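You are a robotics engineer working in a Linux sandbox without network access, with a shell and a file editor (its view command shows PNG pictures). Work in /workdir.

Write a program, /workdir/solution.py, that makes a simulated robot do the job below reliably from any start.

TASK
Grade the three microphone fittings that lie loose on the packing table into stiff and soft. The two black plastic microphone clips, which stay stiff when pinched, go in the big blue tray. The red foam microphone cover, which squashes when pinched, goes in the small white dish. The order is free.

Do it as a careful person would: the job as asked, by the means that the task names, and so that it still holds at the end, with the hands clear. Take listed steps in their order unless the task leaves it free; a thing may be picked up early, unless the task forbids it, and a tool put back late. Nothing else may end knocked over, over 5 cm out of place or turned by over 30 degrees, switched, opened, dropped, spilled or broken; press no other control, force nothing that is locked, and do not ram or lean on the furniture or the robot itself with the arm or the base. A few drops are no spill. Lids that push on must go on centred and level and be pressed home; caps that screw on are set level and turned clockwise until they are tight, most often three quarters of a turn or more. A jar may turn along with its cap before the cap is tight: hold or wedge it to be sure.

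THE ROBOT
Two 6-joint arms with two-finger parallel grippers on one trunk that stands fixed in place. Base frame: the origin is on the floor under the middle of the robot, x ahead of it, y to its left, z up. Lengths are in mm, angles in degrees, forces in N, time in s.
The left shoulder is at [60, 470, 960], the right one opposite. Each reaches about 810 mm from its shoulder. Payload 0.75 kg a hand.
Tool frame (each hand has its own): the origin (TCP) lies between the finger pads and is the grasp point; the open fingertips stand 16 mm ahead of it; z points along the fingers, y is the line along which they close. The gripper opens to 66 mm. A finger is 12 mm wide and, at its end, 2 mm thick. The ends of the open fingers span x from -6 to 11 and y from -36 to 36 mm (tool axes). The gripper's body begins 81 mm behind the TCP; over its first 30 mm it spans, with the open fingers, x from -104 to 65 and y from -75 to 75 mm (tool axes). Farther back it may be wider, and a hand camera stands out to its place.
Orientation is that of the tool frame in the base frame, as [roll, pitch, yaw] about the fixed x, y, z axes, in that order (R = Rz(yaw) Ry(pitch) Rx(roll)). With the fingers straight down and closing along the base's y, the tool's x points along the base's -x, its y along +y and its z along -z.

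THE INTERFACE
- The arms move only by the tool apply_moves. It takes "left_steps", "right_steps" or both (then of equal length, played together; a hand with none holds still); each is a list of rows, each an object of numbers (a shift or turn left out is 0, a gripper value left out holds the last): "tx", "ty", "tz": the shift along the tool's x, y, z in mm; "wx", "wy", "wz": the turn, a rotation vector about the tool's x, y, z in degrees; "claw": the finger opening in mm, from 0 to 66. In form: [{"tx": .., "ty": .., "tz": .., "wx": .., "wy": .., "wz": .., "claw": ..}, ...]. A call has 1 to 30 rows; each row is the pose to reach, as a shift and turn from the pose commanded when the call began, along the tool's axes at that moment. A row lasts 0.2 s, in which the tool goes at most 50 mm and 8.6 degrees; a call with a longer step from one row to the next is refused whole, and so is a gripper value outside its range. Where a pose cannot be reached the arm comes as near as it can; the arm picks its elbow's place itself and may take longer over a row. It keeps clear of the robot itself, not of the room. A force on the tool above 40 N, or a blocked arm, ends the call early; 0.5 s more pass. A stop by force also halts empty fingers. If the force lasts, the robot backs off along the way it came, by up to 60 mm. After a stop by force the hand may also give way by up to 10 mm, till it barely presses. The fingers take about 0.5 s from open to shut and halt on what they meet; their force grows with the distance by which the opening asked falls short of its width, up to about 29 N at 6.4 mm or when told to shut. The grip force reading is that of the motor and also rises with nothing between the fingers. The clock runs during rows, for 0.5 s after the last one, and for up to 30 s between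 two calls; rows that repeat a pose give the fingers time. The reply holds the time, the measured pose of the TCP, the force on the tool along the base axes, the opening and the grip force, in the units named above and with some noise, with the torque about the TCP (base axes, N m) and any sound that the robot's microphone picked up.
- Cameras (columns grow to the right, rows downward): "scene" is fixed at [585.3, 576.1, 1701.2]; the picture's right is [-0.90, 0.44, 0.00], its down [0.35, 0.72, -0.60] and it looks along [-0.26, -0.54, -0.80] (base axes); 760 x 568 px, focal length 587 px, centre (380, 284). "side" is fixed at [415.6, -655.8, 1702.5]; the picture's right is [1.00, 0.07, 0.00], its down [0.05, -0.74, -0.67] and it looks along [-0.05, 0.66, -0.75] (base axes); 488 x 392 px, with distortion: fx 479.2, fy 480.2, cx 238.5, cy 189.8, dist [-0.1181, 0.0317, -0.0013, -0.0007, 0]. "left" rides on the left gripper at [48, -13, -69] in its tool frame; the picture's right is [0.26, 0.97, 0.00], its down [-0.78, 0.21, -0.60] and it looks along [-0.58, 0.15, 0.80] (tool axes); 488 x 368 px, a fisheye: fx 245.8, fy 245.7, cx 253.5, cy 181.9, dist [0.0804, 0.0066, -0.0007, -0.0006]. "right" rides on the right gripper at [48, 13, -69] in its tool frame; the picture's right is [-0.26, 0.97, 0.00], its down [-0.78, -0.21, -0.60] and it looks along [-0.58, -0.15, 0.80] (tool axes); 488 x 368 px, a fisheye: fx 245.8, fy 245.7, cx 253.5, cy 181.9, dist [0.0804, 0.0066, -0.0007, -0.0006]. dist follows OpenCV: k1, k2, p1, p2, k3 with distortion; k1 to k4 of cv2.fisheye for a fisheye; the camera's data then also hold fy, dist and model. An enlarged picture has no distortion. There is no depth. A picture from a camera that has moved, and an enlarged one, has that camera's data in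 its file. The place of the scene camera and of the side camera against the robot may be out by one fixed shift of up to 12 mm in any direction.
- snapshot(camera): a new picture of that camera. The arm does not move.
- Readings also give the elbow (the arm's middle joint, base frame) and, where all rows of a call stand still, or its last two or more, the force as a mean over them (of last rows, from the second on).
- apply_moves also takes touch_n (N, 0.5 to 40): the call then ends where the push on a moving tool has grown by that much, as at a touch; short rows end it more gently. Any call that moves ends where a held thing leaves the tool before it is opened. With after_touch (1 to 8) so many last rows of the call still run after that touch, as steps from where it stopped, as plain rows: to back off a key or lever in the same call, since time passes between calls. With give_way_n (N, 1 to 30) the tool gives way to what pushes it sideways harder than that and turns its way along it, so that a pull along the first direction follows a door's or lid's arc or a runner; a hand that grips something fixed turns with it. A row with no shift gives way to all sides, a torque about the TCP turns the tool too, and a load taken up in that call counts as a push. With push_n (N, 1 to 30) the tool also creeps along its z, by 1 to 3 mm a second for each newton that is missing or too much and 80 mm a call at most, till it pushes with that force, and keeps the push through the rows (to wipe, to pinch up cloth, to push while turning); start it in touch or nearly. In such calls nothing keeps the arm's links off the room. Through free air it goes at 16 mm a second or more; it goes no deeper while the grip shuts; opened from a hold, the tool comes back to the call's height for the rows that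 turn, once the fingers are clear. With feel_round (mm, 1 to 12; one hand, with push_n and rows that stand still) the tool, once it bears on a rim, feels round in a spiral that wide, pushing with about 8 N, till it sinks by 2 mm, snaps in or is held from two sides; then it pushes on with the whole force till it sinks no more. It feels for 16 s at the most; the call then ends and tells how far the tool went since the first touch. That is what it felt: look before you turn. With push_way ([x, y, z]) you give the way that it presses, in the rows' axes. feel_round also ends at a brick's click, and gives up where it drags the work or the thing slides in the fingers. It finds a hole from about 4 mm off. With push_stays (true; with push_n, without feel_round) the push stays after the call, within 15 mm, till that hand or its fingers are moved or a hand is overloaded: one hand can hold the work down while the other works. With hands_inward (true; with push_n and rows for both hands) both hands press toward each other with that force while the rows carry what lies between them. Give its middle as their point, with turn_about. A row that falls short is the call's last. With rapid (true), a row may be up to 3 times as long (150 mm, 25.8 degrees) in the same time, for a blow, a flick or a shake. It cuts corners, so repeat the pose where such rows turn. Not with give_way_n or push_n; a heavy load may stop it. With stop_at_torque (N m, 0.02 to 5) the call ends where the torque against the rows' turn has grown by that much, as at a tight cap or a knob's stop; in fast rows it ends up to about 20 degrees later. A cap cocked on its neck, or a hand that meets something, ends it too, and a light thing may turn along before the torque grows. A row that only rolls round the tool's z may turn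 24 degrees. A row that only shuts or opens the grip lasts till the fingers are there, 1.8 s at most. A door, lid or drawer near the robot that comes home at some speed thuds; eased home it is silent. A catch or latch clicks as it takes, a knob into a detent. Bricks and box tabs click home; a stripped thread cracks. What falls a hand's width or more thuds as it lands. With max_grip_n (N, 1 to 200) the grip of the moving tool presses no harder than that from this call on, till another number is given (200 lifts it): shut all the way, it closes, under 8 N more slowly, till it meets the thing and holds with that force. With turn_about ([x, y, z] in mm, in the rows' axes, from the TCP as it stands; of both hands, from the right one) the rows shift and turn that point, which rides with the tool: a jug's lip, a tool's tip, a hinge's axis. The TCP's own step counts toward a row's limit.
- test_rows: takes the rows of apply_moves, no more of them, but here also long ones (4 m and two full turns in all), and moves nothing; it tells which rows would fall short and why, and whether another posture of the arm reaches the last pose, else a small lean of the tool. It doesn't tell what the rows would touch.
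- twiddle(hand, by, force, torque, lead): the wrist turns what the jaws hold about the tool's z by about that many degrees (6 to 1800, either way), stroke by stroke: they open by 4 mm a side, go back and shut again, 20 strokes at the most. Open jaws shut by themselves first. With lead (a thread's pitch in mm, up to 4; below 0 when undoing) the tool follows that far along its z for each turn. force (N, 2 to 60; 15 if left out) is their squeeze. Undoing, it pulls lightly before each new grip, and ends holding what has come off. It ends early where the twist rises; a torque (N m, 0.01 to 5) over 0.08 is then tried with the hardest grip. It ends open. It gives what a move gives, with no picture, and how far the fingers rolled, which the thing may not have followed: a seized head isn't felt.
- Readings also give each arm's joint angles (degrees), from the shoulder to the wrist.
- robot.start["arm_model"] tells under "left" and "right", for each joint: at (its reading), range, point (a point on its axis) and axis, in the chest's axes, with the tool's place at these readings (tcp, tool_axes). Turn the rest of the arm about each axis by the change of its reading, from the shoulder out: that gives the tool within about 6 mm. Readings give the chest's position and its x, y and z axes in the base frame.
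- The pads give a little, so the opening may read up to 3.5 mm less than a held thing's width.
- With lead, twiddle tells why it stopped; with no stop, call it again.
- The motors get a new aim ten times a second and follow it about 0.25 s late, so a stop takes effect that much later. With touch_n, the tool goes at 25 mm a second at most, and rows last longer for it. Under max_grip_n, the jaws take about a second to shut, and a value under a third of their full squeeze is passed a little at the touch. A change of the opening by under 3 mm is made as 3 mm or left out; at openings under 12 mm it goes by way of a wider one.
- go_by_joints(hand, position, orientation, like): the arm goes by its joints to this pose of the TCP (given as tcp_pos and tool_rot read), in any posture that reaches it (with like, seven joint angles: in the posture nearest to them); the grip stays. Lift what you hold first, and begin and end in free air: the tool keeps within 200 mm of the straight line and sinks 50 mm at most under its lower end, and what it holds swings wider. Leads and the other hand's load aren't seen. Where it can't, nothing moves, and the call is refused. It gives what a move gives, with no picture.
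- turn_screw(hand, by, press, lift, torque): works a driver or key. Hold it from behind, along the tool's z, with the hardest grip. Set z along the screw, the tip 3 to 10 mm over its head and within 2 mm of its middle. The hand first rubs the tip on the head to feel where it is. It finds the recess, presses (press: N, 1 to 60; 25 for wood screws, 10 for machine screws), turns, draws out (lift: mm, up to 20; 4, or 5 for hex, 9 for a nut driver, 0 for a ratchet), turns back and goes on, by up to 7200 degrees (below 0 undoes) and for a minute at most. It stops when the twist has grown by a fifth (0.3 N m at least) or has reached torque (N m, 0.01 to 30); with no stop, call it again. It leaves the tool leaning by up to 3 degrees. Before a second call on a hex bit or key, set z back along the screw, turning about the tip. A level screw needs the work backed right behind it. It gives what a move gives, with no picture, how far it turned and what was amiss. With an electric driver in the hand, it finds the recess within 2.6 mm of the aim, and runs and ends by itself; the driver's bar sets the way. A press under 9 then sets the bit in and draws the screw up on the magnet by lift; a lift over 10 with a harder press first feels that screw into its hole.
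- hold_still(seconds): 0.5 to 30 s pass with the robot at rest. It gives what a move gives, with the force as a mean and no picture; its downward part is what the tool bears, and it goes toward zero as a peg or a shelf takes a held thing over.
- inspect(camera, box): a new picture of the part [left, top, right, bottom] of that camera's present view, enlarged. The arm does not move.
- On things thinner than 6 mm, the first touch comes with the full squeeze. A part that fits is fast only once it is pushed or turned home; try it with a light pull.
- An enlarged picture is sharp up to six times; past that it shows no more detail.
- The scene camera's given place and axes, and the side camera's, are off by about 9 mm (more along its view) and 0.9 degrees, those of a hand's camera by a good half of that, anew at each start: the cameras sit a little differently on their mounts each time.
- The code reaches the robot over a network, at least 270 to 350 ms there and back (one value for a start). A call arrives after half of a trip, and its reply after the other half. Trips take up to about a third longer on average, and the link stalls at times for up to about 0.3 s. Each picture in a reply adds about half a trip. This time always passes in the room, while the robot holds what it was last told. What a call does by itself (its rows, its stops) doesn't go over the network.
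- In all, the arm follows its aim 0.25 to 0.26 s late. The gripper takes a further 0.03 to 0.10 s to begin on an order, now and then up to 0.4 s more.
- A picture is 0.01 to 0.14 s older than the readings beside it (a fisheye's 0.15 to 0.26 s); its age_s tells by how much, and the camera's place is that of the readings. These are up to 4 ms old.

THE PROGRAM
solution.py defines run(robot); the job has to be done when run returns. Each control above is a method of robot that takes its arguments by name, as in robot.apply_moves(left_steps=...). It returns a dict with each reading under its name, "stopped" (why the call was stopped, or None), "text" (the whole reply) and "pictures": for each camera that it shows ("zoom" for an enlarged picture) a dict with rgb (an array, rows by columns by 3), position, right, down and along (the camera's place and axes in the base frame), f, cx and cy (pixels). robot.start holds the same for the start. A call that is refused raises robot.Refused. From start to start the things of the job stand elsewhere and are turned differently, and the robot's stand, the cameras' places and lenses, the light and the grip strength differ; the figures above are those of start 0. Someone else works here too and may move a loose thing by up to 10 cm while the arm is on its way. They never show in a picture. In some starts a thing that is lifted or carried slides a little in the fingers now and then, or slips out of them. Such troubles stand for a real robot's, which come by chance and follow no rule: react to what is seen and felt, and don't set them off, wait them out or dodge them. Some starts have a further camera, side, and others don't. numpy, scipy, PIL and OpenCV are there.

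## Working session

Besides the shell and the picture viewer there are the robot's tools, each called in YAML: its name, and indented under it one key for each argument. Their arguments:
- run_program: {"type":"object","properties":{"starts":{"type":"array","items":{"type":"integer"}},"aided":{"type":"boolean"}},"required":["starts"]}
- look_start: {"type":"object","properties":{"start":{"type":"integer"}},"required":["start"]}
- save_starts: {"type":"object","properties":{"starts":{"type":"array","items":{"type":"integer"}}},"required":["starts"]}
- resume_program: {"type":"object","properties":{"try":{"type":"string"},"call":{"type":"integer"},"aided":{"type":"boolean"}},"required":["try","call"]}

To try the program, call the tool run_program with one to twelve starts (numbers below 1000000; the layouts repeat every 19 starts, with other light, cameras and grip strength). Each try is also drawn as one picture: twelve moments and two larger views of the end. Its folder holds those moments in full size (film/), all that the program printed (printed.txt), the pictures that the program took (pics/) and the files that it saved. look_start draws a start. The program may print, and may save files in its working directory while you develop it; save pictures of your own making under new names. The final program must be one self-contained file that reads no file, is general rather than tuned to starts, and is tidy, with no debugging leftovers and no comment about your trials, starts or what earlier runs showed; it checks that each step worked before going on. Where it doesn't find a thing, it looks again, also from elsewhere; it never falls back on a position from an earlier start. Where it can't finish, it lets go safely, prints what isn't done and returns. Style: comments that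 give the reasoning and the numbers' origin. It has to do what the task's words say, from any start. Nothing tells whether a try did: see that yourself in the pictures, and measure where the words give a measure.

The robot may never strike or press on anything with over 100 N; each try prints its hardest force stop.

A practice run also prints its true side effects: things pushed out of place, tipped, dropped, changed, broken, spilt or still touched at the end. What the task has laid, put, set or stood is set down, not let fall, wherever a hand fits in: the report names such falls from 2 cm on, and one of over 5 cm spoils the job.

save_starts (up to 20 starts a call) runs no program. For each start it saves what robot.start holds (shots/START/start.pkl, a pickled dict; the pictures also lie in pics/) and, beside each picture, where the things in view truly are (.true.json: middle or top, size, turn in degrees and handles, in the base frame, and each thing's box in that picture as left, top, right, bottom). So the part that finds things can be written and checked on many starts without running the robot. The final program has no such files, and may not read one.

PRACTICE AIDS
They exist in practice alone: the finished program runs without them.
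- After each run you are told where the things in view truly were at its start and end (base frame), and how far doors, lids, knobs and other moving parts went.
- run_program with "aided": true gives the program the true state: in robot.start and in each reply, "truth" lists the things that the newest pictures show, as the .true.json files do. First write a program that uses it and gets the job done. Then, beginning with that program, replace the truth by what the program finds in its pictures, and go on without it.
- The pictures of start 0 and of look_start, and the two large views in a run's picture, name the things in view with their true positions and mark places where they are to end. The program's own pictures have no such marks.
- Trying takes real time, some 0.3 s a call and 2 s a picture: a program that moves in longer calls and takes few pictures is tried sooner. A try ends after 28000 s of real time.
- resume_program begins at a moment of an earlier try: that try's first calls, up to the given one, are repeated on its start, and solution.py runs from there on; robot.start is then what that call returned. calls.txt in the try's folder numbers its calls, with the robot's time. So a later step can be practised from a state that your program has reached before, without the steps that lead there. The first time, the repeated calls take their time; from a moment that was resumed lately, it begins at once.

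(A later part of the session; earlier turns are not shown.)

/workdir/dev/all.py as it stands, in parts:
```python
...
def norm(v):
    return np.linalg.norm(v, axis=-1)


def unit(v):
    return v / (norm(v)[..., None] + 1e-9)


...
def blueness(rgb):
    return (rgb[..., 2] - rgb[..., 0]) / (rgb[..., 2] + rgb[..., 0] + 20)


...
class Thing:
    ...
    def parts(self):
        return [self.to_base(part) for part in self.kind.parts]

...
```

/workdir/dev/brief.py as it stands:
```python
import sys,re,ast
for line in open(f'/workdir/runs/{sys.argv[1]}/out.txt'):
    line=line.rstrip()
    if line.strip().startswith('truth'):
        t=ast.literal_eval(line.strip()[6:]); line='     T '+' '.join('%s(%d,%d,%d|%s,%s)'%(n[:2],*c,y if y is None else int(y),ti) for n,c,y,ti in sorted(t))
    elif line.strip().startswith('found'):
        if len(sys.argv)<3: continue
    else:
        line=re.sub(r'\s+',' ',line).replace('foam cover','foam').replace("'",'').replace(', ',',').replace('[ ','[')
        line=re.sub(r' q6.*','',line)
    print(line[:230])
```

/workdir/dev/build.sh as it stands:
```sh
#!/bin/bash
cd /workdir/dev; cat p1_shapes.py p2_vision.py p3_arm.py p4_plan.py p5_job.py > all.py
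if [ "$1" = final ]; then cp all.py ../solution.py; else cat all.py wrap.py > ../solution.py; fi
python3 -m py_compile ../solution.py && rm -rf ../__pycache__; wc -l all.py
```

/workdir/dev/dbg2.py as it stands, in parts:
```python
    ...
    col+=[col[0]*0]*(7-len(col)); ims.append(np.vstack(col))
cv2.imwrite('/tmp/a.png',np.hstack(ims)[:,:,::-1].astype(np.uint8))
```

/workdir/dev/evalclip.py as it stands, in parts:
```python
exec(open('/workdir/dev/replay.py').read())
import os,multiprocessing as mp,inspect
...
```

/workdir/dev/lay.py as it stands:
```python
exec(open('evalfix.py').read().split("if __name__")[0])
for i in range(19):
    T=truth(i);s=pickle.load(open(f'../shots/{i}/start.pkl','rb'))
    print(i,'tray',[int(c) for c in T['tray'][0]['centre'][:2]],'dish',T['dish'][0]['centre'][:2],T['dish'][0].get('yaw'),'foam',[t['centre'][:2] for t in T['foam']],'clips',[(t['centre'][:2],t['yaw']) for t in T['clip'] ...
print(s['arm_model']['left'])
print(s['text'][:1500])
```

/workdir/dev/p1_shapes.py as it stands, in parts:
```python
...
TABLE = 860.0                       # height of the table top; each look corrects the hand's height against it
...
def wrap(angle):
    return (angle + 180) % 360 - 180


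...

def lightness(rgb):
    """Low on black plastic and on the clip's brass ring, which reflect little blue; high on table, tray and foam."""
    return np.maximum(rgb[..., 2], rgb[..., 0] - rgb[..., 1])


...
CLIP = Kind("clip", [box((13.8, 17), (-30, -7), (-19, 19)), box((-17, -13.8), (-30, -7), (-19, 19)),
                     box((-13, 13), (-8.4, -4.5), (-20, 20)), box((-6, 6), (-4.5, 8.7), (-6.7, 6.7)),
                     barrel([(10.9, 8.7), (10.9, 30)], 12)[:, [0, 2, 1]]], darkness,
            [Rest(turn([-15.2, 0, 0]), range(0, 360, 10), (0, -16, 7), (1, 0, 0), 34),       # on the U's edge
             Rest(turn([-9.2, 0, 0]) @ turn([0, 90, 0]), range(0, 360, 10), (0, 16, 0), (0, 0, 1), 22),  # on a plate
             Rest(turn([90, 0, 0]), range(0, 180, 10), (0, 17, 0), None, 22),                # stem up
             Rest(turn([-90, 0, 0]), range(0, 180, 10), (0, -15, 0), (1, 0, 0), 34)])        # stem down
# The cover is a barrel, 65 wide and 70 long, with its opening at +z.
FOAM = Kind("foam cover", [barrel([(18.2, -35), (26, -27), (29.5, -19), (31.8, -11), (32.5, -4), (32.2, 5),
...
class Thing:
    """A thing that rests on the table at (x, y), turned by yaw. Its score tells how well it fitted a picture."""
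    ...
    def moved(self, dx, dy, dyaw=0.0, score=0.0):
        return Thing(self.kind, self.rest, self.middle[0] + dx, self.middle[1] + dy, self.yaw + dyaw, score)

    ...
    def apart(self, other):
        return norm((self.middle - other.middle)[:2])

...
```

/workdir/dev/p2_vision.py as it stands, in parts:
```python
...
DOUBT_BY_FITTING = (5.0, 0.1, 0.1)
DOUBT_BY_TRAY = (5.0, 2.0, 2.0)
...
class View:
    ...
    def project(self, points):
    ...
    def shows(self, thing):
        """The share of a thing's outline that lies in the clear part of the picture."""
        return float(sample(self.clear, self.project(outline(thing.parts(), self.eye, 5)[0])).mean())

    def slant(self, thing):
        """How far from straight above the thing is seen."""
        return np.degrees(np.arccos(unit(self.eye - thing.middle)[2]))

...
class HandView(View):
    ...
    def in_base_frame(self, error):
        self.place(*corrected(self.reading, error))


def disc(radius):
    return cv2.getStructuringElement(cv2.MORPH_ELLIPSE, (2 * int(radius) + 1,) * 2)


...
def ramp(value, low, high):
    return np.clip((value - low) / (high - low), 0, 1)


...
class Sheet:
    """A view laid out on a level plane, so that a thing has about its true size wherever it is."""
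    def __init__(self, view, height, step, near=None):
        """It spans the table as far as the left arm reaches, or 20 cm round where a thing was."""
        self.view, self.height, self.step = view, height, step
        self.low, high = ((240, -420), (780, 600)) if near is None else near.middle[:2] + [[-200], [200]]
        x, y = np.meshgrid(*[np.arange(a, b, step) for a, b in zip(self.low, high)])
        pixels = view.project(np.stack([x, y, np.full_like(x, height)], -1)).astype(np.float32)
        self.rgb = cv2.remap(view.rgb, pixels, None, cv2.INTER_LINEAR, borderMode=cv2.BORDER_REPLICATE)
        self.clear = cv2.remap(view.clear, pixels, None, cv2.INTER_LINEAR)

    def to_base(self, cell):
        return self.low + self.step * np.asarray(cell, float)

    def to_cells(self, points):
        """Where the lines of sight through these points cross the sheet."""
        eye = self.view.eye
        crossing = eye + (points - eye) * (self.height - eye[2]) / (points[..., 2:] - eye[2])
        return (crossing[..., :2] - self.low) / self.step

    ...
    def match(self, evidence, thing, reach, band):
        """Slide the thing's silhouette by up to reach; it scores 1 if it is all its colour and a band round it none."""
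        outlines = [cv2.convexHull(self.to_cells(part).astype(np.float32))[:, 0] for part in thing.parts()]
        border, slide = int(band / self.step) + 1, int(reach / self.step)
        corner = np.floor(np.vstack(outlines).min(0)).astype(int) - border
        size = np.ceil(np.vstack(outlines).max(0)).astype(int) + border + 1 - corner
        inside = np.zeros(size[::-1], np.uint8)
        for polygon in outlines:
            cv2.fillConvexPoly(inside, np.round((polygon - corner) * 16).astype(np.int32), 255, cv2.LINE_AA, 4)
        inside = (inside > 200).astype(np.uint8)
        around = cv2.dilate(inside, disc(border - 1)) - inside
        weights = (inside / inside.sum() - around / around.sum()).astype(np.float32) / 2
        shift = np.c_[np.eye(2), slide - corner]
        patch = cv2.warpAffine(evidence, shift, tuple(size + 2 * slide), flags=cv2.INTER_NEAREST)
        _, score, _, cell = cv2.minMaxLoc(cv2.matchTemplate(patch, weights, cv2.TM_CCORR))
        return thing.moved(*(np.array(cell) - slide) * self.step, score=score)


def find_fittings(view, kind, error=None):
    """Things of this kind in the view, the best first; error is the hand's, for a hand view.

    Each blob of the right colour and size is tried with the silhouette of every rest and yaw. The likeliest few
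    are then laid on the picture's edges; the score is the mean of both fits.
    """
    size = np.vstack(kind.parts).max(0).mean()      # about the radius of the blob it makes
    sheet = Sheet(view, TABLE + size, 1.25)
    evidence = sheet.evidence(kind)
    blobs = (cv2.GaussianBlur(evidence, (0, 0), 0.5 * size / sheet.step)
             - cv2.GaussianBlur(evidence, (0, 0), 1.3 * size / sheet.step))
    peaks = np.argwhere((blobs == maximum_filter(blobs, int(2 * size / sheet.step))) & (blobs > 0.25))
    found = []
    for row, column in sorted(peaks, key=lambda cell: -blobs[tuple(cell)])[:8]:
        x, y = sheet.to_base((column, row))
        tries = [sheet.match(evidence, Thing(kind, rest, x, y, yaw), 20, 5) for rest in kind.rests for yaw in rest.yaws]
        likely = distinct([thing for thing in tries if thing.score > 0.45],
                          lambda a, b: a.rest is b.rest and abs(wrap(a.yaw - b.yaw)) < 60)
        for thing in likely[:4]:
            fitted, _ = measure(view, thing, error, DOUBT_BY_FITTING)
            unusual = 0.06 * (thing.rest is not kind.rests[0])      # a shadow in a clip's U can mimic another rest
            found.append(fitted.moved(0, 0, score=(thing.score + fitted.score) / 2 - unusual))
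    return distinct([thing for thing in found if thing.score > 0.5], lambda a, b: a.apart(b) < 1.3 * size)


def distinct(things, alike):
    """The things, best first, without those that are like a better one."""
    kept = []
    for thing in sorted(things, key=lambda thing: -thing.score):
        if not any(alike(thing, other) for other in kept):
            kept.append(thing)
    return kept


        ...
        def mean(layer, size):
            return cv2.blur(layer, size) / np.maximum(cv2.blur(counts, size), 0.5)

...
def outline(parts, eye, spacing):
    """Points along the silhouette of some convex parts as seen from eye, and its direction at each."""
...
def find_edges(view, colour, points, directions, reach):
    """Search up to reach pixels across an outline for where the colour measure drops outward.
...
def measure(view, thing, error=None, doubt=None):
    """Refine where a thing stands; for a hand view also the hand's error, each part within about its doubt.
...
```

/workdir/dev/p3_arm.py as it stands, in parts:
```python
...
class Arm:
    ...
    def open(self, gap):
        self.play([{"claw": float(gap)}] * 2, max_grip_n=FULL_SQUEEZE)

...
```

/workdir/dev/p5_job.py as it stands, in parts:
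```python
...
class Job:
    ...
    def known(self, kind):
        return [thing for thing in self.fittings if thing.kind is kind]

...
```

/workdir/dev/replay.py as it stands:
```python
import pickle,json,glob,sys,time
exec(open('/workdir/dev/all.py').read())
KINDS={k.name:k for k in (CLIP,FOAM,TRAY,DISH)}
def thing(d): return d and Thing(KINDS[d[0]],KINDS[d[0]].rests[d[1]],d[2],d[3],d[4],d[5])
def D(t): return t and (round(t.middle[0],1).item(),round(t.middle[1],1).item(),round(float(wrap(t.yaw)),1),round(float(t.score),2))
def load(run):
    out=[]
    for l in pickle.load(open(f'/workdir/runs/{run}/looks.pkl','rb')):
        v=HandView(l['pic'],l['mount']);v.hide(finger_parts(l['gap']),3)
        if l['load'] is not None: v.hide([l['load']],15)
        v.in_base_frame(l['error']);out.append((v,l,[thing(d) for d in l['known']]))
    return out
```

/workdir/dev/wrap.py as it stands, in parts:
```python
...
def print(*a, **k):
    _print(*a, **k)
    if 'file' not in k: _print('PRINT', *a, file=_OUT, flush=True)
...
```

```bash
cd /workdir/dev; python3 - <<'EOF'
s=open('p1_shapes.py').read()
s=s.replace('''def lightness(rgb):''','''def yellowness(rgb):
    return (np.minimum(rgb[..., 0], 1.3 * rgb[..., 1]) - rgb[..., 2]) / (rgb[..., 0] + rgb[..., 2] + 20)


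def lightness(rgb):''')
s=s.replace('''# The cover is a barrel''','''RING = (0.0, 28.0, 0.0)             # middle of the brass ring at the stem's end
# The cover is a barrel''')
open('p1_shapes.py','w').write(s)
s=open('p2_vision.py').read()
s=s.replace('''        self.clear = cv2.remap(view.clear, pixels, None, cv2.INTER_LINEAR)
''','''        self.clear = cv2.remap(view.clear, pixels, None, cv2.INTER_LINEAR)
        # 1 within a ring's radius of brass, which reads 0.3 and more in yellowness; the table reads under 0.18.
        self.brass = cv2.dilate(cv2.blur(ramp(yellowness(self.rgb), 0.2, 0.3), (2, 2)), disc(11 / step))
''')
s=s.replace('''        _, score, _, cell = cv2.minMaxLoc(cv2.matchTemplate(patch, weights, cv2.TM_CCORR))
''','''        scores = cv2.matchTemplate(patch, weights, cv2.TM_CCORR)
        if thing.kind is CLIP:      # its shadow can be as dark as it is; the ring then tells where the stem lies
            shift[:, 2] = slide - self.to_cells(thing.to_base(RING))
            scores += 0.25 * cv2.warpAffine(self.brass, shift, scores.shape)
        _, score, _, cell = cv2.minMaxLoc(scores)
''')
old=s[s.index('def find_fittings'):s.index('def distinct')]
new='''def find_fittings(view, kind, error=None, expected=()):
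    """Things of this kind in the view, the best first; error is the hand's, for a hand view.

    Each blob of the right colour and size is tried with the silhouette of every rest and yaw. The likeliest few,
    and the expected things as they last lay, are then laid on the picture's edges. The score is the mean of both fits.
    """
    size = np.vstack(kind.parts).max(0).mean()      # about the radius of the blob it makes
    sheet = Sheet(view, TABLE + size, 1.25)
    evidence = sheet.evidence(kind)
    blobs = (cv2.GaussianBlur(evidence, (0, 0), 0.5 * size / sheet.step)
             - cv2.GaussianBlur(evidence, (0, 0), 1.3 * size / sheet.step))
    peaks = np.argwhere((blobs == maximum_filter(blobs, int(2 * size / sheet.step))) & (blobs > 0.25))
    likely = [sheet.match(evidence, thing, 15, 5) for thing in expected if view.shows(thing) > 0.5]
    for row, column in sorted(peaks, key=lambda cell: -blobs[tuple(cell)])[:8]:
        x, y = sheet.to_base((column, row))
        tries = [sheet.match(evidence, Thing(kind, rest, x, y, yaw), 20, 5) for rest in kind.rests for yaw in rest.yaws]
        likely += distinct(tries, lambda a, b: a.rest is b.rest and abs(wrap(a.yaw - b.yaw)) < 60)[:5]
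    found = []
    for thing in likely:
        if thing.score > 0.45:
            fitted, _ = measure(view, thing, error, DOUBT_BY_FITTING)
            unusual = 0.06 * (thing.rest is not kind.rests[0])      # a shadow in a clip's U can mimic another rest
            found.append(fitted.moved(0, 0, score=(thing.score + fitted.score) / 2 - unusual))
    return distinct([thing for thing in found if thing.score > 0.5], lambda a, b: a.apart(b) < 1.3 * size)


'''
s=s.replace(old,new)
open('p2_vision.py','w').write(s)
EOF
./build.sh; python3 evalclip.py
```

```text
1080 all.py
116 ok, scores [0.64 0.66 0.68 0.72 0.8  0.88 0.98] time 98
ok 008_start4 0 0.64 (590.0, 138.0, 169.0, 0.0) (611.2, 148.2, 167.0, 0.64)
ok 008_start9 8 0.64 (567.0, 96.0, -44.0, 0.0) (569.0, 102.6, -41.7, 0.64)
ok 008_start16 10 0.66 (445.0, 77.0, -62.0, 0.0) (447.9, 76.7, -61.7, 0.66)
ok 008_start16 0 0.67 (536.0, 82.0, -108.0, 0.0) (544.4, 83.5, -113.7, 0.67)
ok 008_start16 12 0.67 (536.0, 82.0, -108.0, 0.0) (538.8, 78.9, -108.2, 0.67)
ok 008_start16 7 0.68 (536.0, 82.0, -108.0, 0.0) (541.3, 80.2, -107.3, 0.68)
false 007_start7 6 0.58 (625.0, 121.9, -34.3, 0.58)
wrong 007_start7 14 0.51 (464.0, -61.0, 38.0, 0.0) (461.1, -73.1, 173.6, 0.51)
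wrong 008_start0 2 0.83 (468.0, 144.0, 103.0, 0.0) (471.9, 160.3, 104.5, 0.83)
false 008_start0 14 0.5 (387.5, -3.2, 176.3, 0.5)
wrong 008_start1 4 0.84 (568.0, 240.0, -107.0, 0.0) (558.3, 250.2, 76.9, 0.84)
false 008_start9 1 0.53 (583.6, 127.2, -120.3, 0.53)
```

```bash
cd /workdir/dev; cat > showl.py <<'EOF'
exec(open('/workdir/dev/replay.py').read())
ims=[]
for a in sys.argv[1:]:
    run,k=a.split(':'); v,l,known=load(run)[int(k)]
    f=find_fittings(v,CLIP,l['error']); v.in_base_frame(l['error'])
    im=cv2.resize((255*(v.rgb/255)**.7).astype(np.uint8),None,fx=1.3,fy=1.3)
    for t in f:
        for q in v.project(outline(t.parts(),v.eye,2)[0]): cv2.circle(im,tuple(np.round(q*1.3).astype(int)),0,(0,255,0),-1)
    print(a,[(D(t),[r is t.rest for r in CLIP.rests].index(True),round(v.slant(t))) for t in f])
    ims.append(im)
ims+=[ims[0]*0]*(-len(ims)%3)
cv2.imwrite('/tmp/a.png',np.vstack([np.hstack(ims[k:k+3]) for k in range(0,len(ims),3)])[:,:,::-1])
EOF
python3 showl.py 007_start7:14 008_start0:2 008_start1:4 007_start7:6 008_start9:1 008_start9:8
```

```text
007_start7:14 [((461.1, -73.1, 173.6, 0.51), 0, 51)]
008_start0:2 [((471.9, 160.3, 104.5, 0.83), 1, 16)]
008_start1:4 [((442.7, 178.2, -118.4, 0.89), 0, 22), ((558.3, 250.2, 76.9, 0.84), 2, 32)]
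007_start7:6 [((600.1, 101.6, -43.1, 0.79), 0, 47), ((625.0, 121.9, -34.3, 0.58), 1, 52)]
008_start9:1 [((337.5, -3.6, -31.6, 0.85), 0, 49), ((583.6, 127.2, -120.3, 0.53), 0, 44)]
008_start9:8 [((569.0, 102.6, -41.7, 0.64), 0, 45)]
```

View /tmp/a.png

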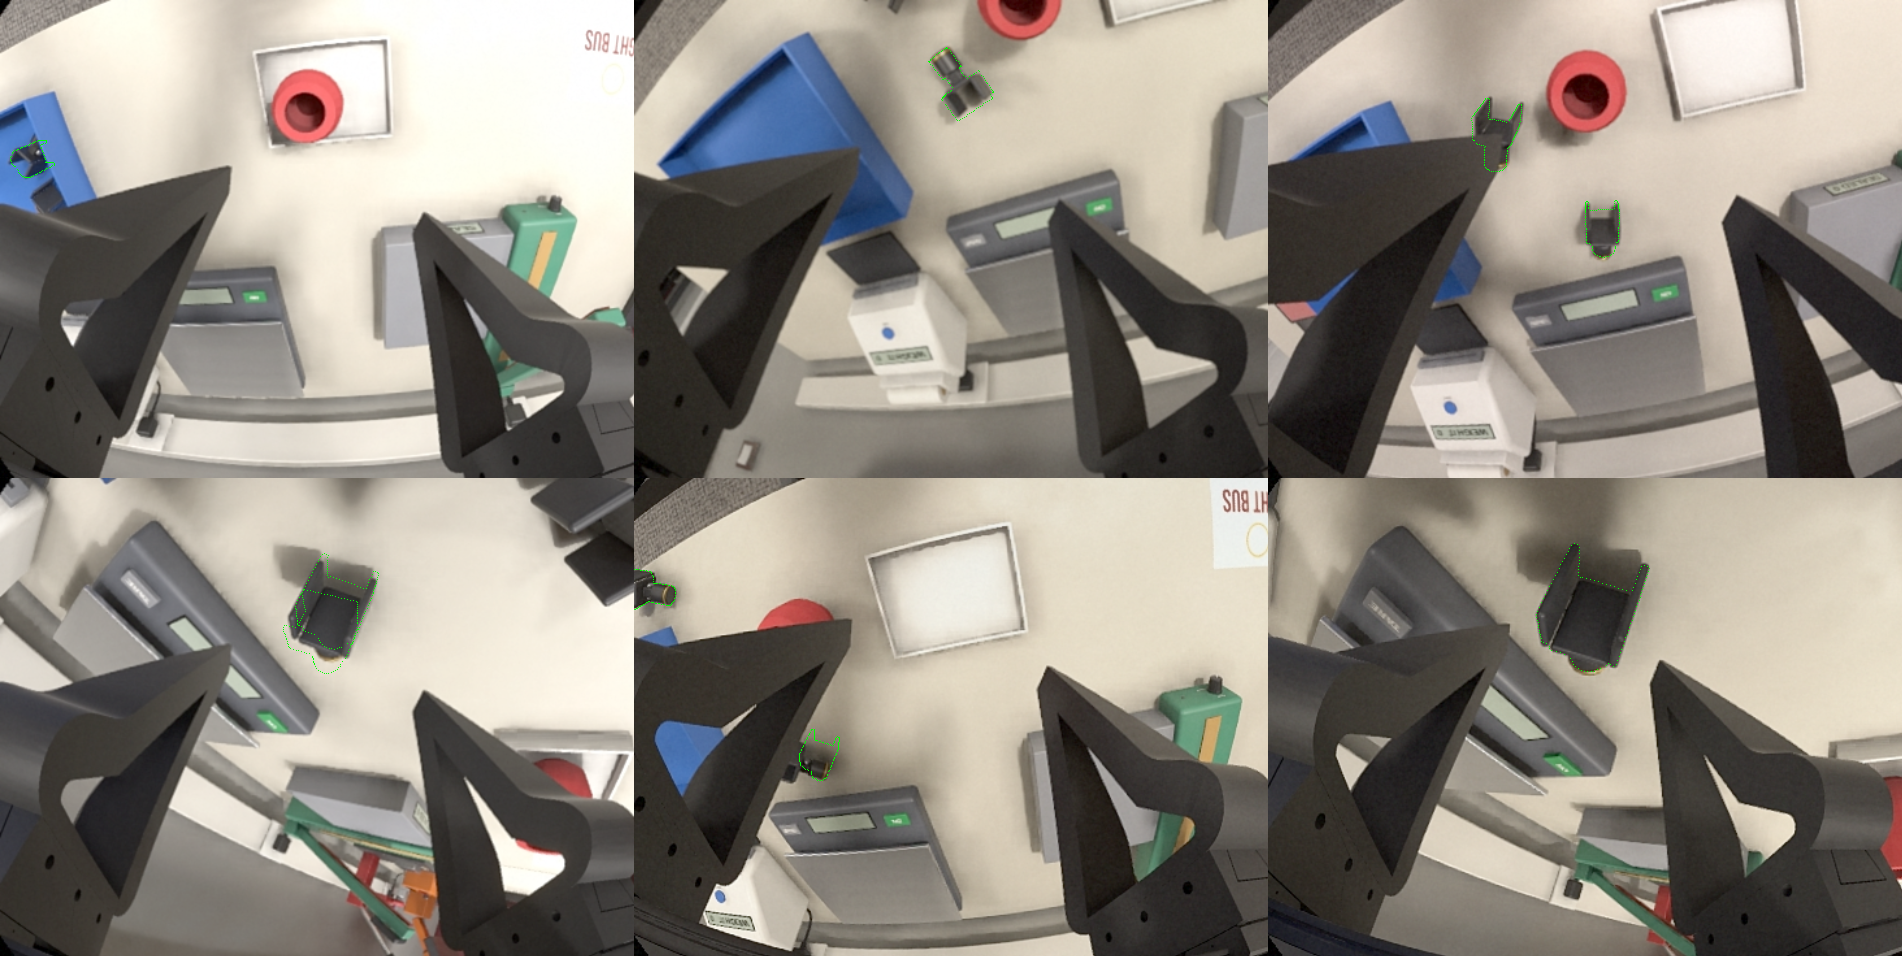

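```bash
cd /workdir/dev; python3 - <<'EOF'
s=open('p2_vision.py').read()
s=s.replace("unusual = 0.06 *","unusual = 0.1 *").replace("unusual = 0.1 * (thing.rest is not kind.rests[0])      #","unusual = 0.1 * (thing.rest is not kind.rests[0])       #")
s=s.replace('''    return distinct([thing for thing in found if thing.score > 0.5], lambda a, b: a.apart(b) < 1.3 * size)
''','''    return distinct([thing for thing in found if thing.score > 0.5],     # one thing on each line of sight
                    lambda a, b: norm(np.cross(a.middle - b.middle, unit(b.middle - view.eye))) < 1.2 * size)
''')
open('p2_vision.py','w').write(s)
EOF
./build.sh; cat > dbg3.py <<'EOF'
exec(open('/workdir/dev/replay.py').read())
ims=[]
for a in sys.argv[1:]:
    run,k=a.split(':'); v,l,known=load(run)[int(k)]
    t,e=measure(v,known[0],l['error'],DOUBT_BY_TRAY); v.in_base_frame(e)
    print(a,D(t),e.round(1),l['mount'].round(1),[ (x['centre'],x['yaw']) for x in l['truth'] if 'tray' in x['name']])
    im=cv2.resize((255*(v.rgb/255)**.7).astype(np.uint8),None,fx=2,fy=2)
    p,d=outline(t.parts(),v.eye,4); found,n,vis,good=find_edges(v,blueness(v.rgb),p,d,6)
    for q,f,g in zip(v.project(p),found,good):
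        cv2.circle(im,tuple(np.round(q*2+.5).astype(int)),1,(0,255,0),-1)
        if g: cv2.circle(im,tuple(np.round(f*2+.5).astype(int)),1,(255,0,0),-1)
    ims.append(im)
cv2.imwrite('/tmp/a.png',np.hstack(ims)[:,:,::-1])
EOF
python3 dbg3.py 008_start16:0 008_start11:7; for r in ../runs/00[78]*; do echo $r; python3 brief.py $(basename $r) | grep "  T " | head -3 | cut -c1-130; done
```

```text
1081 all.py
../runs/007_start0
     T fo(420,220,895|None,None) mi(358,135,878|39,15) mi(468,144,878|103,15) ou(470,-110,885|90,0) pi(420,360,867|90,0)
     T fo(420,220,895|None,None) mi(358,135,878|39,15) mi(468,144,878|103,15) pi(420,360,867|90,0)
     T fo(420,220,895|None,None) mi(358,135,878|39,15) mi(468,144,878|103,15) ou(470,-110,885|90,0) pi(420,360,867|90,0)
../runs/007_start7
     T fo(470,170,895|None,None) mi(446,75,878|110,15) mi(595,109,878|-38,15) ou(520,-160,885|90,0) pi(470,310,867|90,0)
     T fo(470,170,895|None,None) mi(446,75,878|110,15) mi(595,109,878|-38,15) ou(520,-160,885|90,0) pi(470,310,867|90,0)
     T fo(470,170,895|None,None) mi(446,75,878|110,15) mi(595,109,878|-38,15) ou(520,-160,885|90,0) pi(470,310,867|90,0)
../runs/008_start0
     T fo(420,220,895|None,None) mi(358,135,878|39,15) mi(468,144,878|103,15) ou(470,-110,885|90,0) pi(420,360,867|90,0)
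     T fo(420,220,895|None,None) mi(358,135,878|39,15) mi(468,144,878|103,15) pi(420,360,867|90,0)
     T fo(420,220,895|None,None) mi(358,135,878|39,15) mi(468,144,878|103,15) ou(470,-110,885|90,0) pi(420,360,867|90,0)
../runs/008_start1
     T fo(420,270,895|None,None) mi(435,179,878|-120,15) mi(568,240,878|-107,15) ou(470,-60,885|90,0) pi(420,410,867|90,0)
     T fo(420,270,895|None,None) mi(435,179,878|-120,15) mi(568,240,878|-107,15) pi(420,410,867|90,0)
     T fo(420,270,895|None,None) mi(435,179,878|-120,15) mi(568,240,878|-107,15) ou(470,-60,885|90,0) pi(420,410,867|90,0)
../runs/008_start11
     T fo(470,170,895|None,None) mi(442,98,878|-73,15) mi(574,46,878|3,15) ou(520,-160,885|90,0) pi(470,310,867|90,0)
     T fo(470,170,895|None,None) mi(442,98,878|-73,15) mi(574,46,878|3,15) ou(520,-160,885|90,0) pi(470,310,867|90,0)
     T fo(470,170,895|None,None) mi(442,98,878|-73,15) mi(574,46,878|3,15) ou(520,-160,885|90,0) pi(470,310,867|90,0)
../runs/008_start16
     T fo(420,220,895|None,None) mi(445,77,878|-62,15) mi(536,82,878|-108,15) ou(470,-110,885|90,0) pi(420,360,867|90,0)
     T fo(420,220,895|None,None) mi(445,77,878|-62,15) mi(536,82,878|-108,15) pi(420,360,867|90,0)
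     T fo(420,220,895|None,None) mi(445,77,878|-62,15) mi(536,82,878|-108,15) ou(470,-110,885|90,0) pi(420,360,867|90,0)
../runs/008_start4
     T fo(420,170,895|None,None) mi(381,61,878|-96,15) mi(590,138,878|169,15) ou(470,-160,885|90,0) pi(420,310,867|90,0)
     T fo(420,170,895|None,None) mi(381,61,878|-96,15) mi(590,138,878|169,15) ou(470,-160,885|90,0) pi(420,310,867|90,0)
     T fo(420,170,895|None,None) mi(381,61,878|-96,15) mi(590,138,878|169,15) ou(470,-160,885|90,0) pi(420,310,867|90,0)
../runs/008_start9
     T fo(420,170,895|None,None) mi(315,-12,878|-34,15) mi(567,96,878|-44,15) ou(470,-160,885|90,0) pi(420,310,867|90,0)
     T fo(420,170,895|None,None) mi(315,-12,878|-34,15) mi(567,96,878|-44,15) ou(470,-160,885|90,0) pi(420,310,867|90,0)
     T fo(420,170,895|None,None) mi(315,-12,878|-34,15) mi(567,96,878|-44,15) ou(470,-160,885|90,0) pi(420,310,867|90,0)Traceback (most recent call last):
  File "/workdir/dev/dbg3.py", line 6, in <module>
    print(a,D(t),e.round(1),l['mount'].round(1),[ (x['centre'],x['yaw']) for x in l['truth'] if 'tray' in x['name']])
                                                   ~^^^^^^^^^^
KeyError: 'centre'
```

View /tmp/a.png

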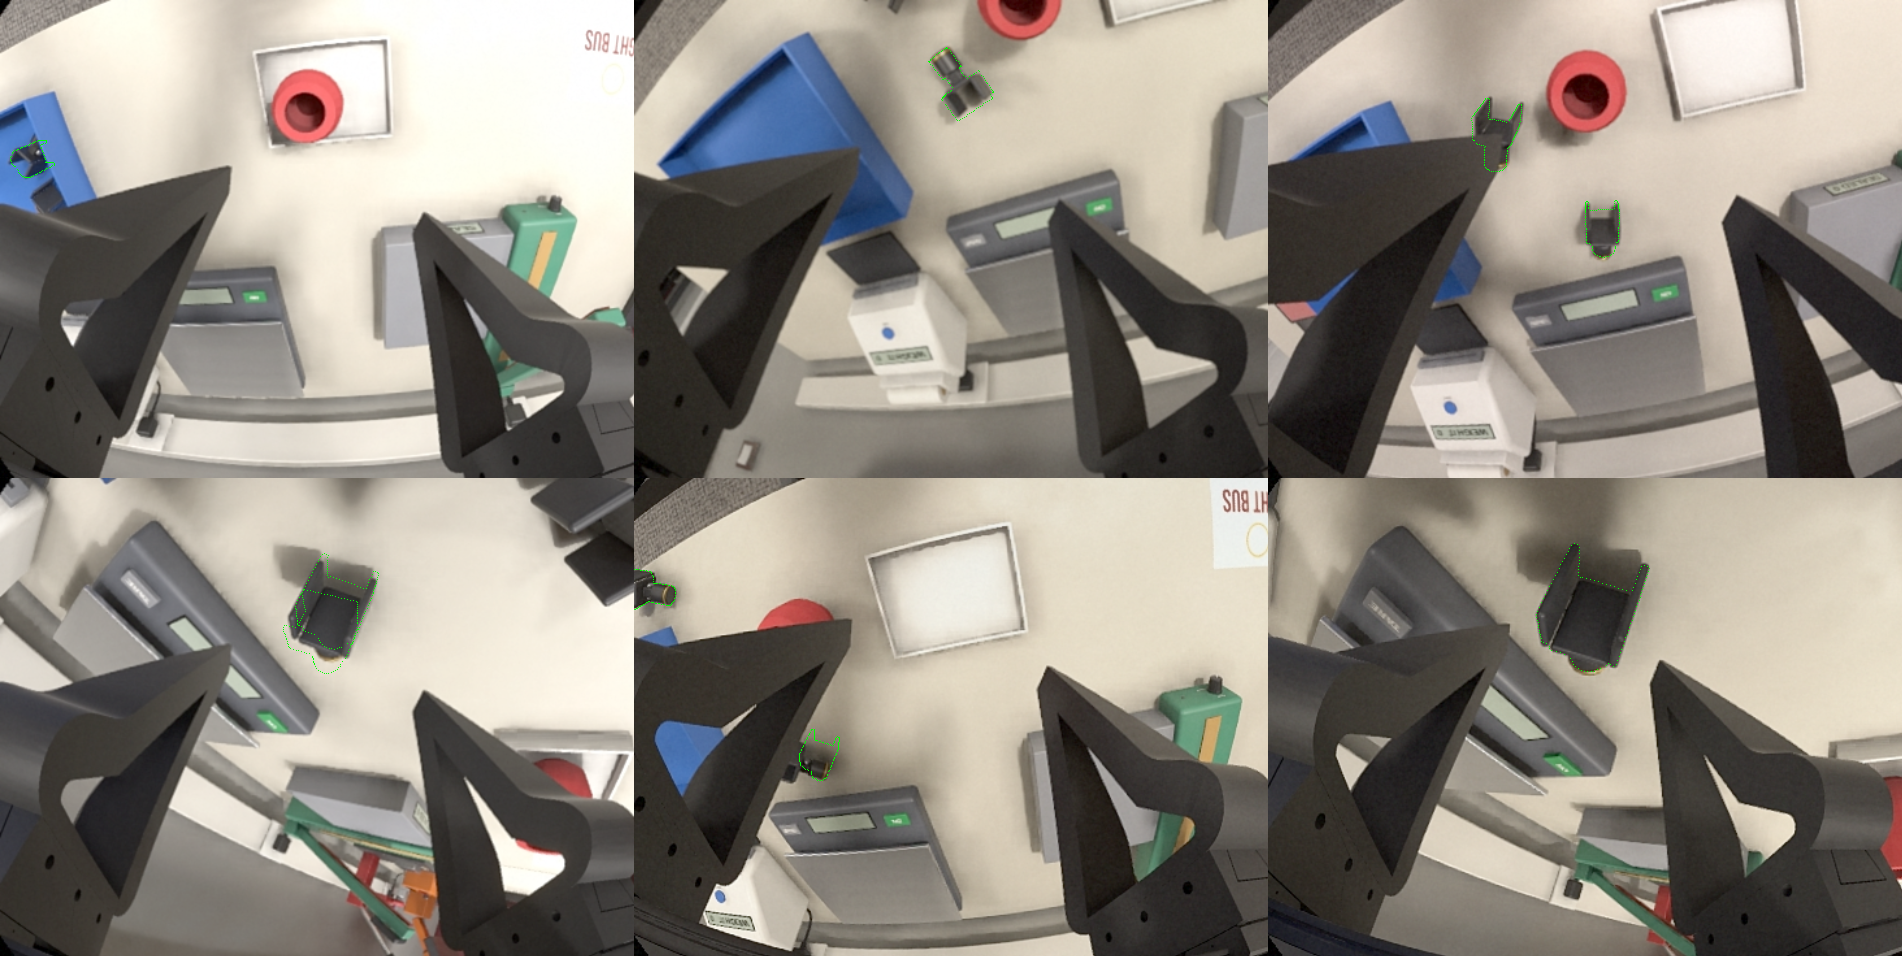

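```bash
cd /workdir/dev; sed -i "s/if 'tray' in x\['name'\]/if 'tray' in x['name'] and 'centre' in x/" dbg3.py; python3 dbg3.py 008_start16:0 008_start11:7; for r in ../runs/00[78]*; do echo $r; python3 brief.py $(basename $r) | grep -o "\(fo\|mi\)([0-9-]*,[0-9-]*,8[79][58]|[^,]*" | sort | uniq -c | tr '\n' ' '; echo; done
```

```text
008_start16:0 (488.0, -109.6, 90.2, 0.84) [ 5.8 -0.9 -0.5] [-0.2 -5.  -1.4 -0.1 -0.3  0.1] [([470.0, -110.0, 885.0], 90.0)]
008_start11:7 (539.1, -161.9, 92.4, 0.92) [-3.9  3.5 -1.9] [ 2.3 -2.1 -6.6  0.  -0.1 -0. ] [([520.0, -160.0, 885.0], 90.0)]
../runs/007_start0
     10 fo(416,354,898|None       5 fo(420,220,895|None      13 mi(358,135,878|39       9 mi(468,144,878|103 
../runs/007_start7
      4 fo(470,170,895|None      10 fo(476,293,898|None      12 mi(446,75,878|110       8 mi(595,109,878|-38 
../runs/008_start0
     10 fo(418,371,898|None       5 fo(420,220,895|None      13 mi(358,135,878|39       9 mi(468,144,878|103 
../runs/008_start1
     10 fo(418,416,898|None       7 fo(420,270,895|None      15 mi(435,179,878|-120      11 mi(568,240,878|-107 
../runs/008_start11
      5 fo(470,170,895|None      11 fo(476,312,898|None      14 mi(442,98,878|-73       9 mi(574,46,878|3 
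../runs/008_start16
      4 fo(420,220,895|None      18 fo(423,370,898|None      23 mi(445,77,878|-62      16 mi(536,82,878|-108 
../runs/008_start4
      5 fo(420,170,895|None      10 fo(420,293,898|None      13 mi(381,61,878|-96       9 mi(590,138,878|169 
../runs/008_start9
      5 fo(420,170,895|None      17 fo(427,311,898|None      16 mi(315,-12,878|-34      20 mi(567,96,878|-44 
```

View /tmp/a.png

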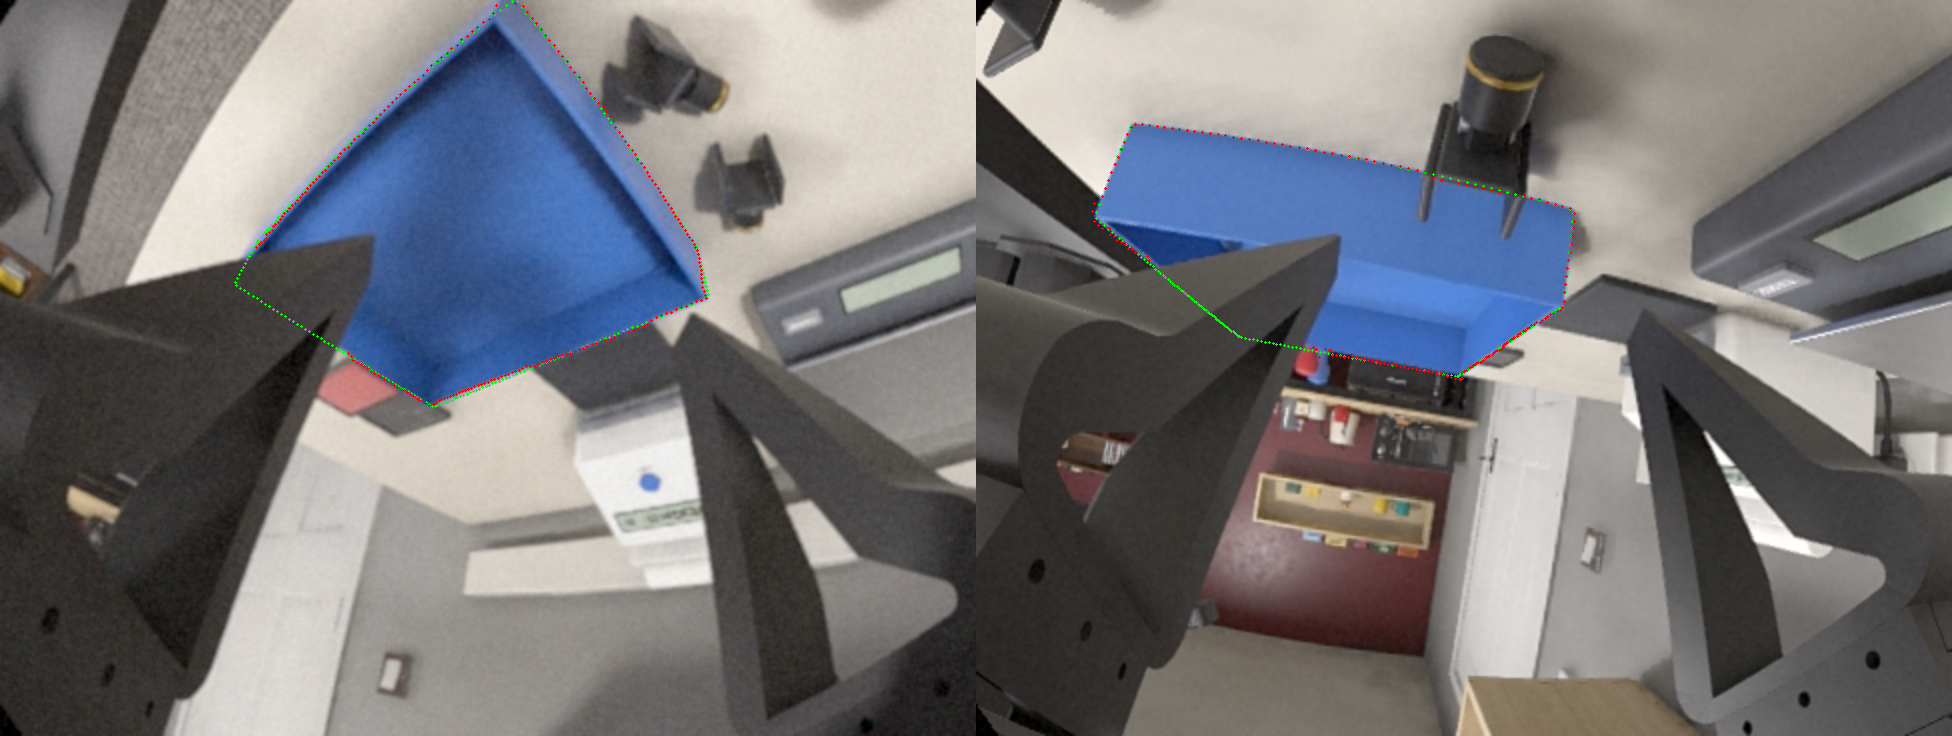

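```bash
cd /workdir/dev; cat > dbg4.py <<'EOF'
exec(open('/workdir/dev/replay.py').read())
for a in sys.argv[1:]:
    run,k=a.split(':'); v,l,known=load(run)[int(k)]
    print(a)
    for e0 in ([0,0,0],[7,-2,2],[0,2,-2]):
        t,e=known[0],np.array(e0,float)
        for i in range(3):
            t,e=measure(v,t,e,DOUBT_BY_TRAY); print('  ',D(t),e.round(1),end='')
        print()
EOF
python3 dbg4.py 008_start16:0 008_start16:18 008_start11:7 008_start9:0 008_start1:0
```

```text
008_start16:0
   (488.0, -109.6, 90.2, 0.84) [ 5.8 -0.9 -0.5]   (487.0, -109.4, 90.2, 0.83) [ 7.1 -0.8 -0.2]   (486.0, -109.4, 90.2, 0.83) [ 8.  -0.8  0.1]
   (482.1, -110.4, 90.4, 0.84) [10.8 -1.   1.1]   (482.4, -109.8, 90.4, 0.84) [11.  -0.8  1.1]   (482.4, -109.8, 90.4, 0.84) [11.1 -0.8  1.1]
   (490.2, -109.1, 90.1, 0.86) [ 4.2 -0.8 -1.1]   (488.5, -109.4, 90.1, 0.84) [ 5.8 -0.8 -0.6]   (487.1, -109.4, 90.2, 0.83) [ 7.  -0.8 -0.2]
008_start16:18
   (489.6, -109.6, 90.0, 0.86) [ 4.1 -0.8 -0.9]   (489.5, -109.4, 90.0, 0.86) [ 4.5 -0.8 -0.9]   (489.3, -109.4, 90.0, 0.86) [ 4.8 -0.8 -0.8]
   (484.5, -109.8, 90.2, 0.85) [ 9.1 -0.8  0.6]   (485.7, -109.3, 90.1, 0.85) [ 8.4 -0.7  0.3]   (486.4, -109.3, 90.1, 0.86) [ 7.8 -0.7  0.1]
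   (491.1, -109.3, 89.9, 0.88) [ 2.8 -0.8 -1.4]   (490.5, -109.5, 89.9, 0.88) [ 3.5 -0.8 -1.2]   (490.0, -109.4, 90.0, 0.88) [ 4.  -0.8 -1. ]
008_start11:7
   (539.1, -161.9, 92.5, 0.92) [-4.1  3.4 -1.9]   (539.1, -161.8, 92.4, 0.91) [-4.1  3.5 -2. ]   (539.1, -161.8, 92.4, 0.91) [-4.1  3.5 -2. ]
   (539.0, -162.0, 92.5, 0.91) [-4.1  3.4 -1.9]   (539.1, -161.8, 92.4, 0.91) [-4.1  3.5 -2. ]   (539.1, -161.8, 92.4, 0.91) [-4.1  3.5 -2. ]
   (539.1, -161.9, 92.4, 0.91) [-4.   3.5 -2. ]   (539.1, -161.8, 92.4, 0.91) [-4.   3.5 -2. ]   (539.1, -161.8, 92.4, 0.91) [-4.   3.5 -2. ]
008_start9:0
   (487.0, -152.5, 91.2, 0.93) [ 3.4  2.8 -3.2]   (488.4, -152.0, 91.2, 0.93) [ 3.   2.9 -3.6]   (488.6, -152.0, 91.2, 0.93) [ 2.7  2.9 -3.6]
   (484.3, -152.0, 91.5, 0.94) [ 7.   3.  -2.4]   (487.0, -151.6, 91.3, 0.94) [ 5.   3.1 -3.1]   (487.9, -151.8, 91.2, 0.93) [ 3.7  3.  -3.4]
   (487.8, -152.3, 91.2, 0.93) [ 2.9  2.8 -3.4]   (488.6, -152.0, 91.2, 0.93) [ 2.7  2.9 -3.6]   (488.7, -152.0, 91.2, 0.93) [ 2.5  2.9 -3.7]
008_start1:0
   (479.1, -69.8, 93.1, 0.96) [-0.1 -1.1  1.6]   (477.2, -70.8, 93.2, 0.94) [ 0.4 -1.4  2.1]   (476.2, -71.1, 93.2, 0.94) [ 0.8 -1.4  2.3]
   (473.3, -70.6, 93.3, 0.96) [ 3.5 -1.3  3. ]   (473.7, -71.1, 93.2, 0.96) [ 2.6 -1.4  2.9]   (474.1, -71.2, 93.2, 0.94) [ 2.2 -1.4  2.8]
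   (483.2, -67.9, 93.1, 0.93) [-1.5 -0.7  0.6]   (480.1, -70.2, 93.1, 0.94) [-1.4 -1.3  1.4]   (478.2, -70.8, 93.2, 0.93) [-0.4 -1.4  1.8]
```

```bash
cd /workdir/dev; python3 lay.py 2>&1 | head -24 | cut -c1-200
```

```text
0 tray [470, -110] dish [420.0, 360.0] 90.0 foam [[420.0, 220.0]] clips [([358.0, 135.0], 39.0), ([468.0, 144.0], 103.0)] [ 341  242 1097] [ 301 -470 1158] True
1 tray [470, -60] dish [420.0, 410.0] 90.0 foam [[420.0, 270.0]] clips [([435.0, 179.0], -120.0), ([568.0, 240.0], -107.0)] [ 335  333 1139] [ 300 -471 1158] True
2 tray [470, -110] dish [420.0, 360.0] 90.0 foam [[420.0, 220.0]] clips [([363.0, 122.0], 163.0), ([515.0, 178.0], 119.0)] [ 295  196 1145] [ 288  -37 1094] True
3 tray [470, -110] dish [420.0, 360.0] 90.0 foam [[420.0, 220.0]] clips [([391.0, 131.0], -129.0), ([506.0, 188.0], 159.0), ([392.0, 131.0], -129.0), ([507.0, 187.0], 159.0)] [ 289  206 1118] [ 286  -
4 tray [470, -160] dish [420.0, 310.0] 90.0 foam [[420.0, 170.0]] clips [([381.0, 61.0], -96.0), ([590.0, 138.0], 169.0)] [ 291  203 1142] [ 276  -88 1096] True
5 tray [470, -160] dish [420.0, 310.0] 90.0 foam [[420.0, 170.0]] clips [([465.0, 65.0], 80.0), ([547.0, 111.0], 113.0)] [ 340  244 1097] [ 277  -86 1095] True
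6 tray [520, -110] dish [470.0, 360.0] 90.0 foam [[470.0, 220.0]] clips [([355.0, 101.0], 40.0), ([584.0, 157.0], -97.0)] [ 365  318 1097] [ 289  -24 1094] True
7 tray [520, -160] dish [470.0, 310.0] 90.0 foam [[470.0, 170.0]] clips [([446.0, 75.0], 110.0), ([595.0, 109.0], -38.0)] [ 295  196 1130] [ 281  -72 1119] True
8 tray [470, -110] dish [420.0, 360.0] 90.0 foam [[420.0, 220.0]] clips [([325.0, 88.0], -135.0), ([539.0, 244.0], -70.0)] [ 280  218 1128] [ 300 -470 1158] True
9 tray [470, -160] dish [420.0, 310.0] 90.0 foam [[420.0, 170.0]] clips [([315.0, -12.0], -34.0), ([567.0, 96.0], -44.0)] [ 342  242 1097] [ 278  -80 1116] True
10 tray [470, -160] dish [420.0, 310.0] 90.0 foam [[420.0, 170.0]] clips [([328.0, 127.0], -11.0), ([571.0, 115.0], 90.0)] [ 310  172 1097] [ 277  -85 1096] True
11 tray [520, -160] dish [470.0, 310.0] 90.0 foam [[470.0, 170.0]] clips [([442.0, 98.0], -73.0), ([574.0, 46.0], 3.0)] [ 312  169 1098] [ 273  -98 1130] True
12 tray [470, -110] dish [420.0, 360.0] 90.0 foam [[420.0, 220.0]] clips [([414.0, 137.0], -95.0), ([505.0, 168.0], -49.0)] [ 293  199 1096] [ 287  -43 1095] True
13 tray [470, -160] dish [420.0, 310.0] 90.0 foam [[420.0, 170.0]] clips [([486.0, 74.0], -131.0), ([564.0, 174.0], -85.0)] [ 378  282 1097] [ 288  -39 1094] True
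14 tray [470, -110] dish [420.0, 360.0] 90.0 foam [[420.0, 220.0]] clips [([312.0, 139.0], -62.0), ([483.0, 233.0], 171.0)] [ 328  259 1097] [ 284  -57 1096] True
15 tray [470, -160] dish [420.0, 310.0] 90.0 foam [[420.0, 170.0]] clips [([368.0, 43.0], 28.0), ([500.0, 41.0], -50.0)] [ 296  195 1132] [ 275  -92 1095] True
16 tray [470, -110] dish [420.0, 360.0] 90.0 foam [[420.0, 220.0]] clips [([445.0, 77.0], -62.0), ([536.0, 82.0], -108.0)] [ 294  199 1144] [ 287  -40 1095] True
17 tray [470, -110] dish [420.0, 360.0] 90.0 foam [[420.0, 220.0]] clips [([405.0, 120.0], 95.0), ([592.0, 154.0], 172.0)] [ 276  223 1156] [ 289  -23 1094] True
18 tray [470, -110] dish [420.0, 360.0] 90.0 foam [[420.0, 220.0]] clips [([380.0, 104.0], -134.0), ([576.0, 242.0], -45.0)] [ 313  278 1152] [ 288  -39 1095] True
{'at': [37.17, -5.13, 0.0, 78.07, 0.06, 107.67, 37.04], 'range': [[-175.0, 175.0], [-104.0, 70.0], [0.0, 0.0], [2.0, 178.0], [-175.0, 175.0], [-105.0, 126.0], [-175.0, 175.0]], 'point': [[60.0, 470.0,
time_s: 0.0
left_tcp_pos: [312.6, 278.2, 1152.4]
left_tool_rot: [179.7, -0.5, 179.9]
left_wrist_force: [-1.1, 1.3, 0.3]
```

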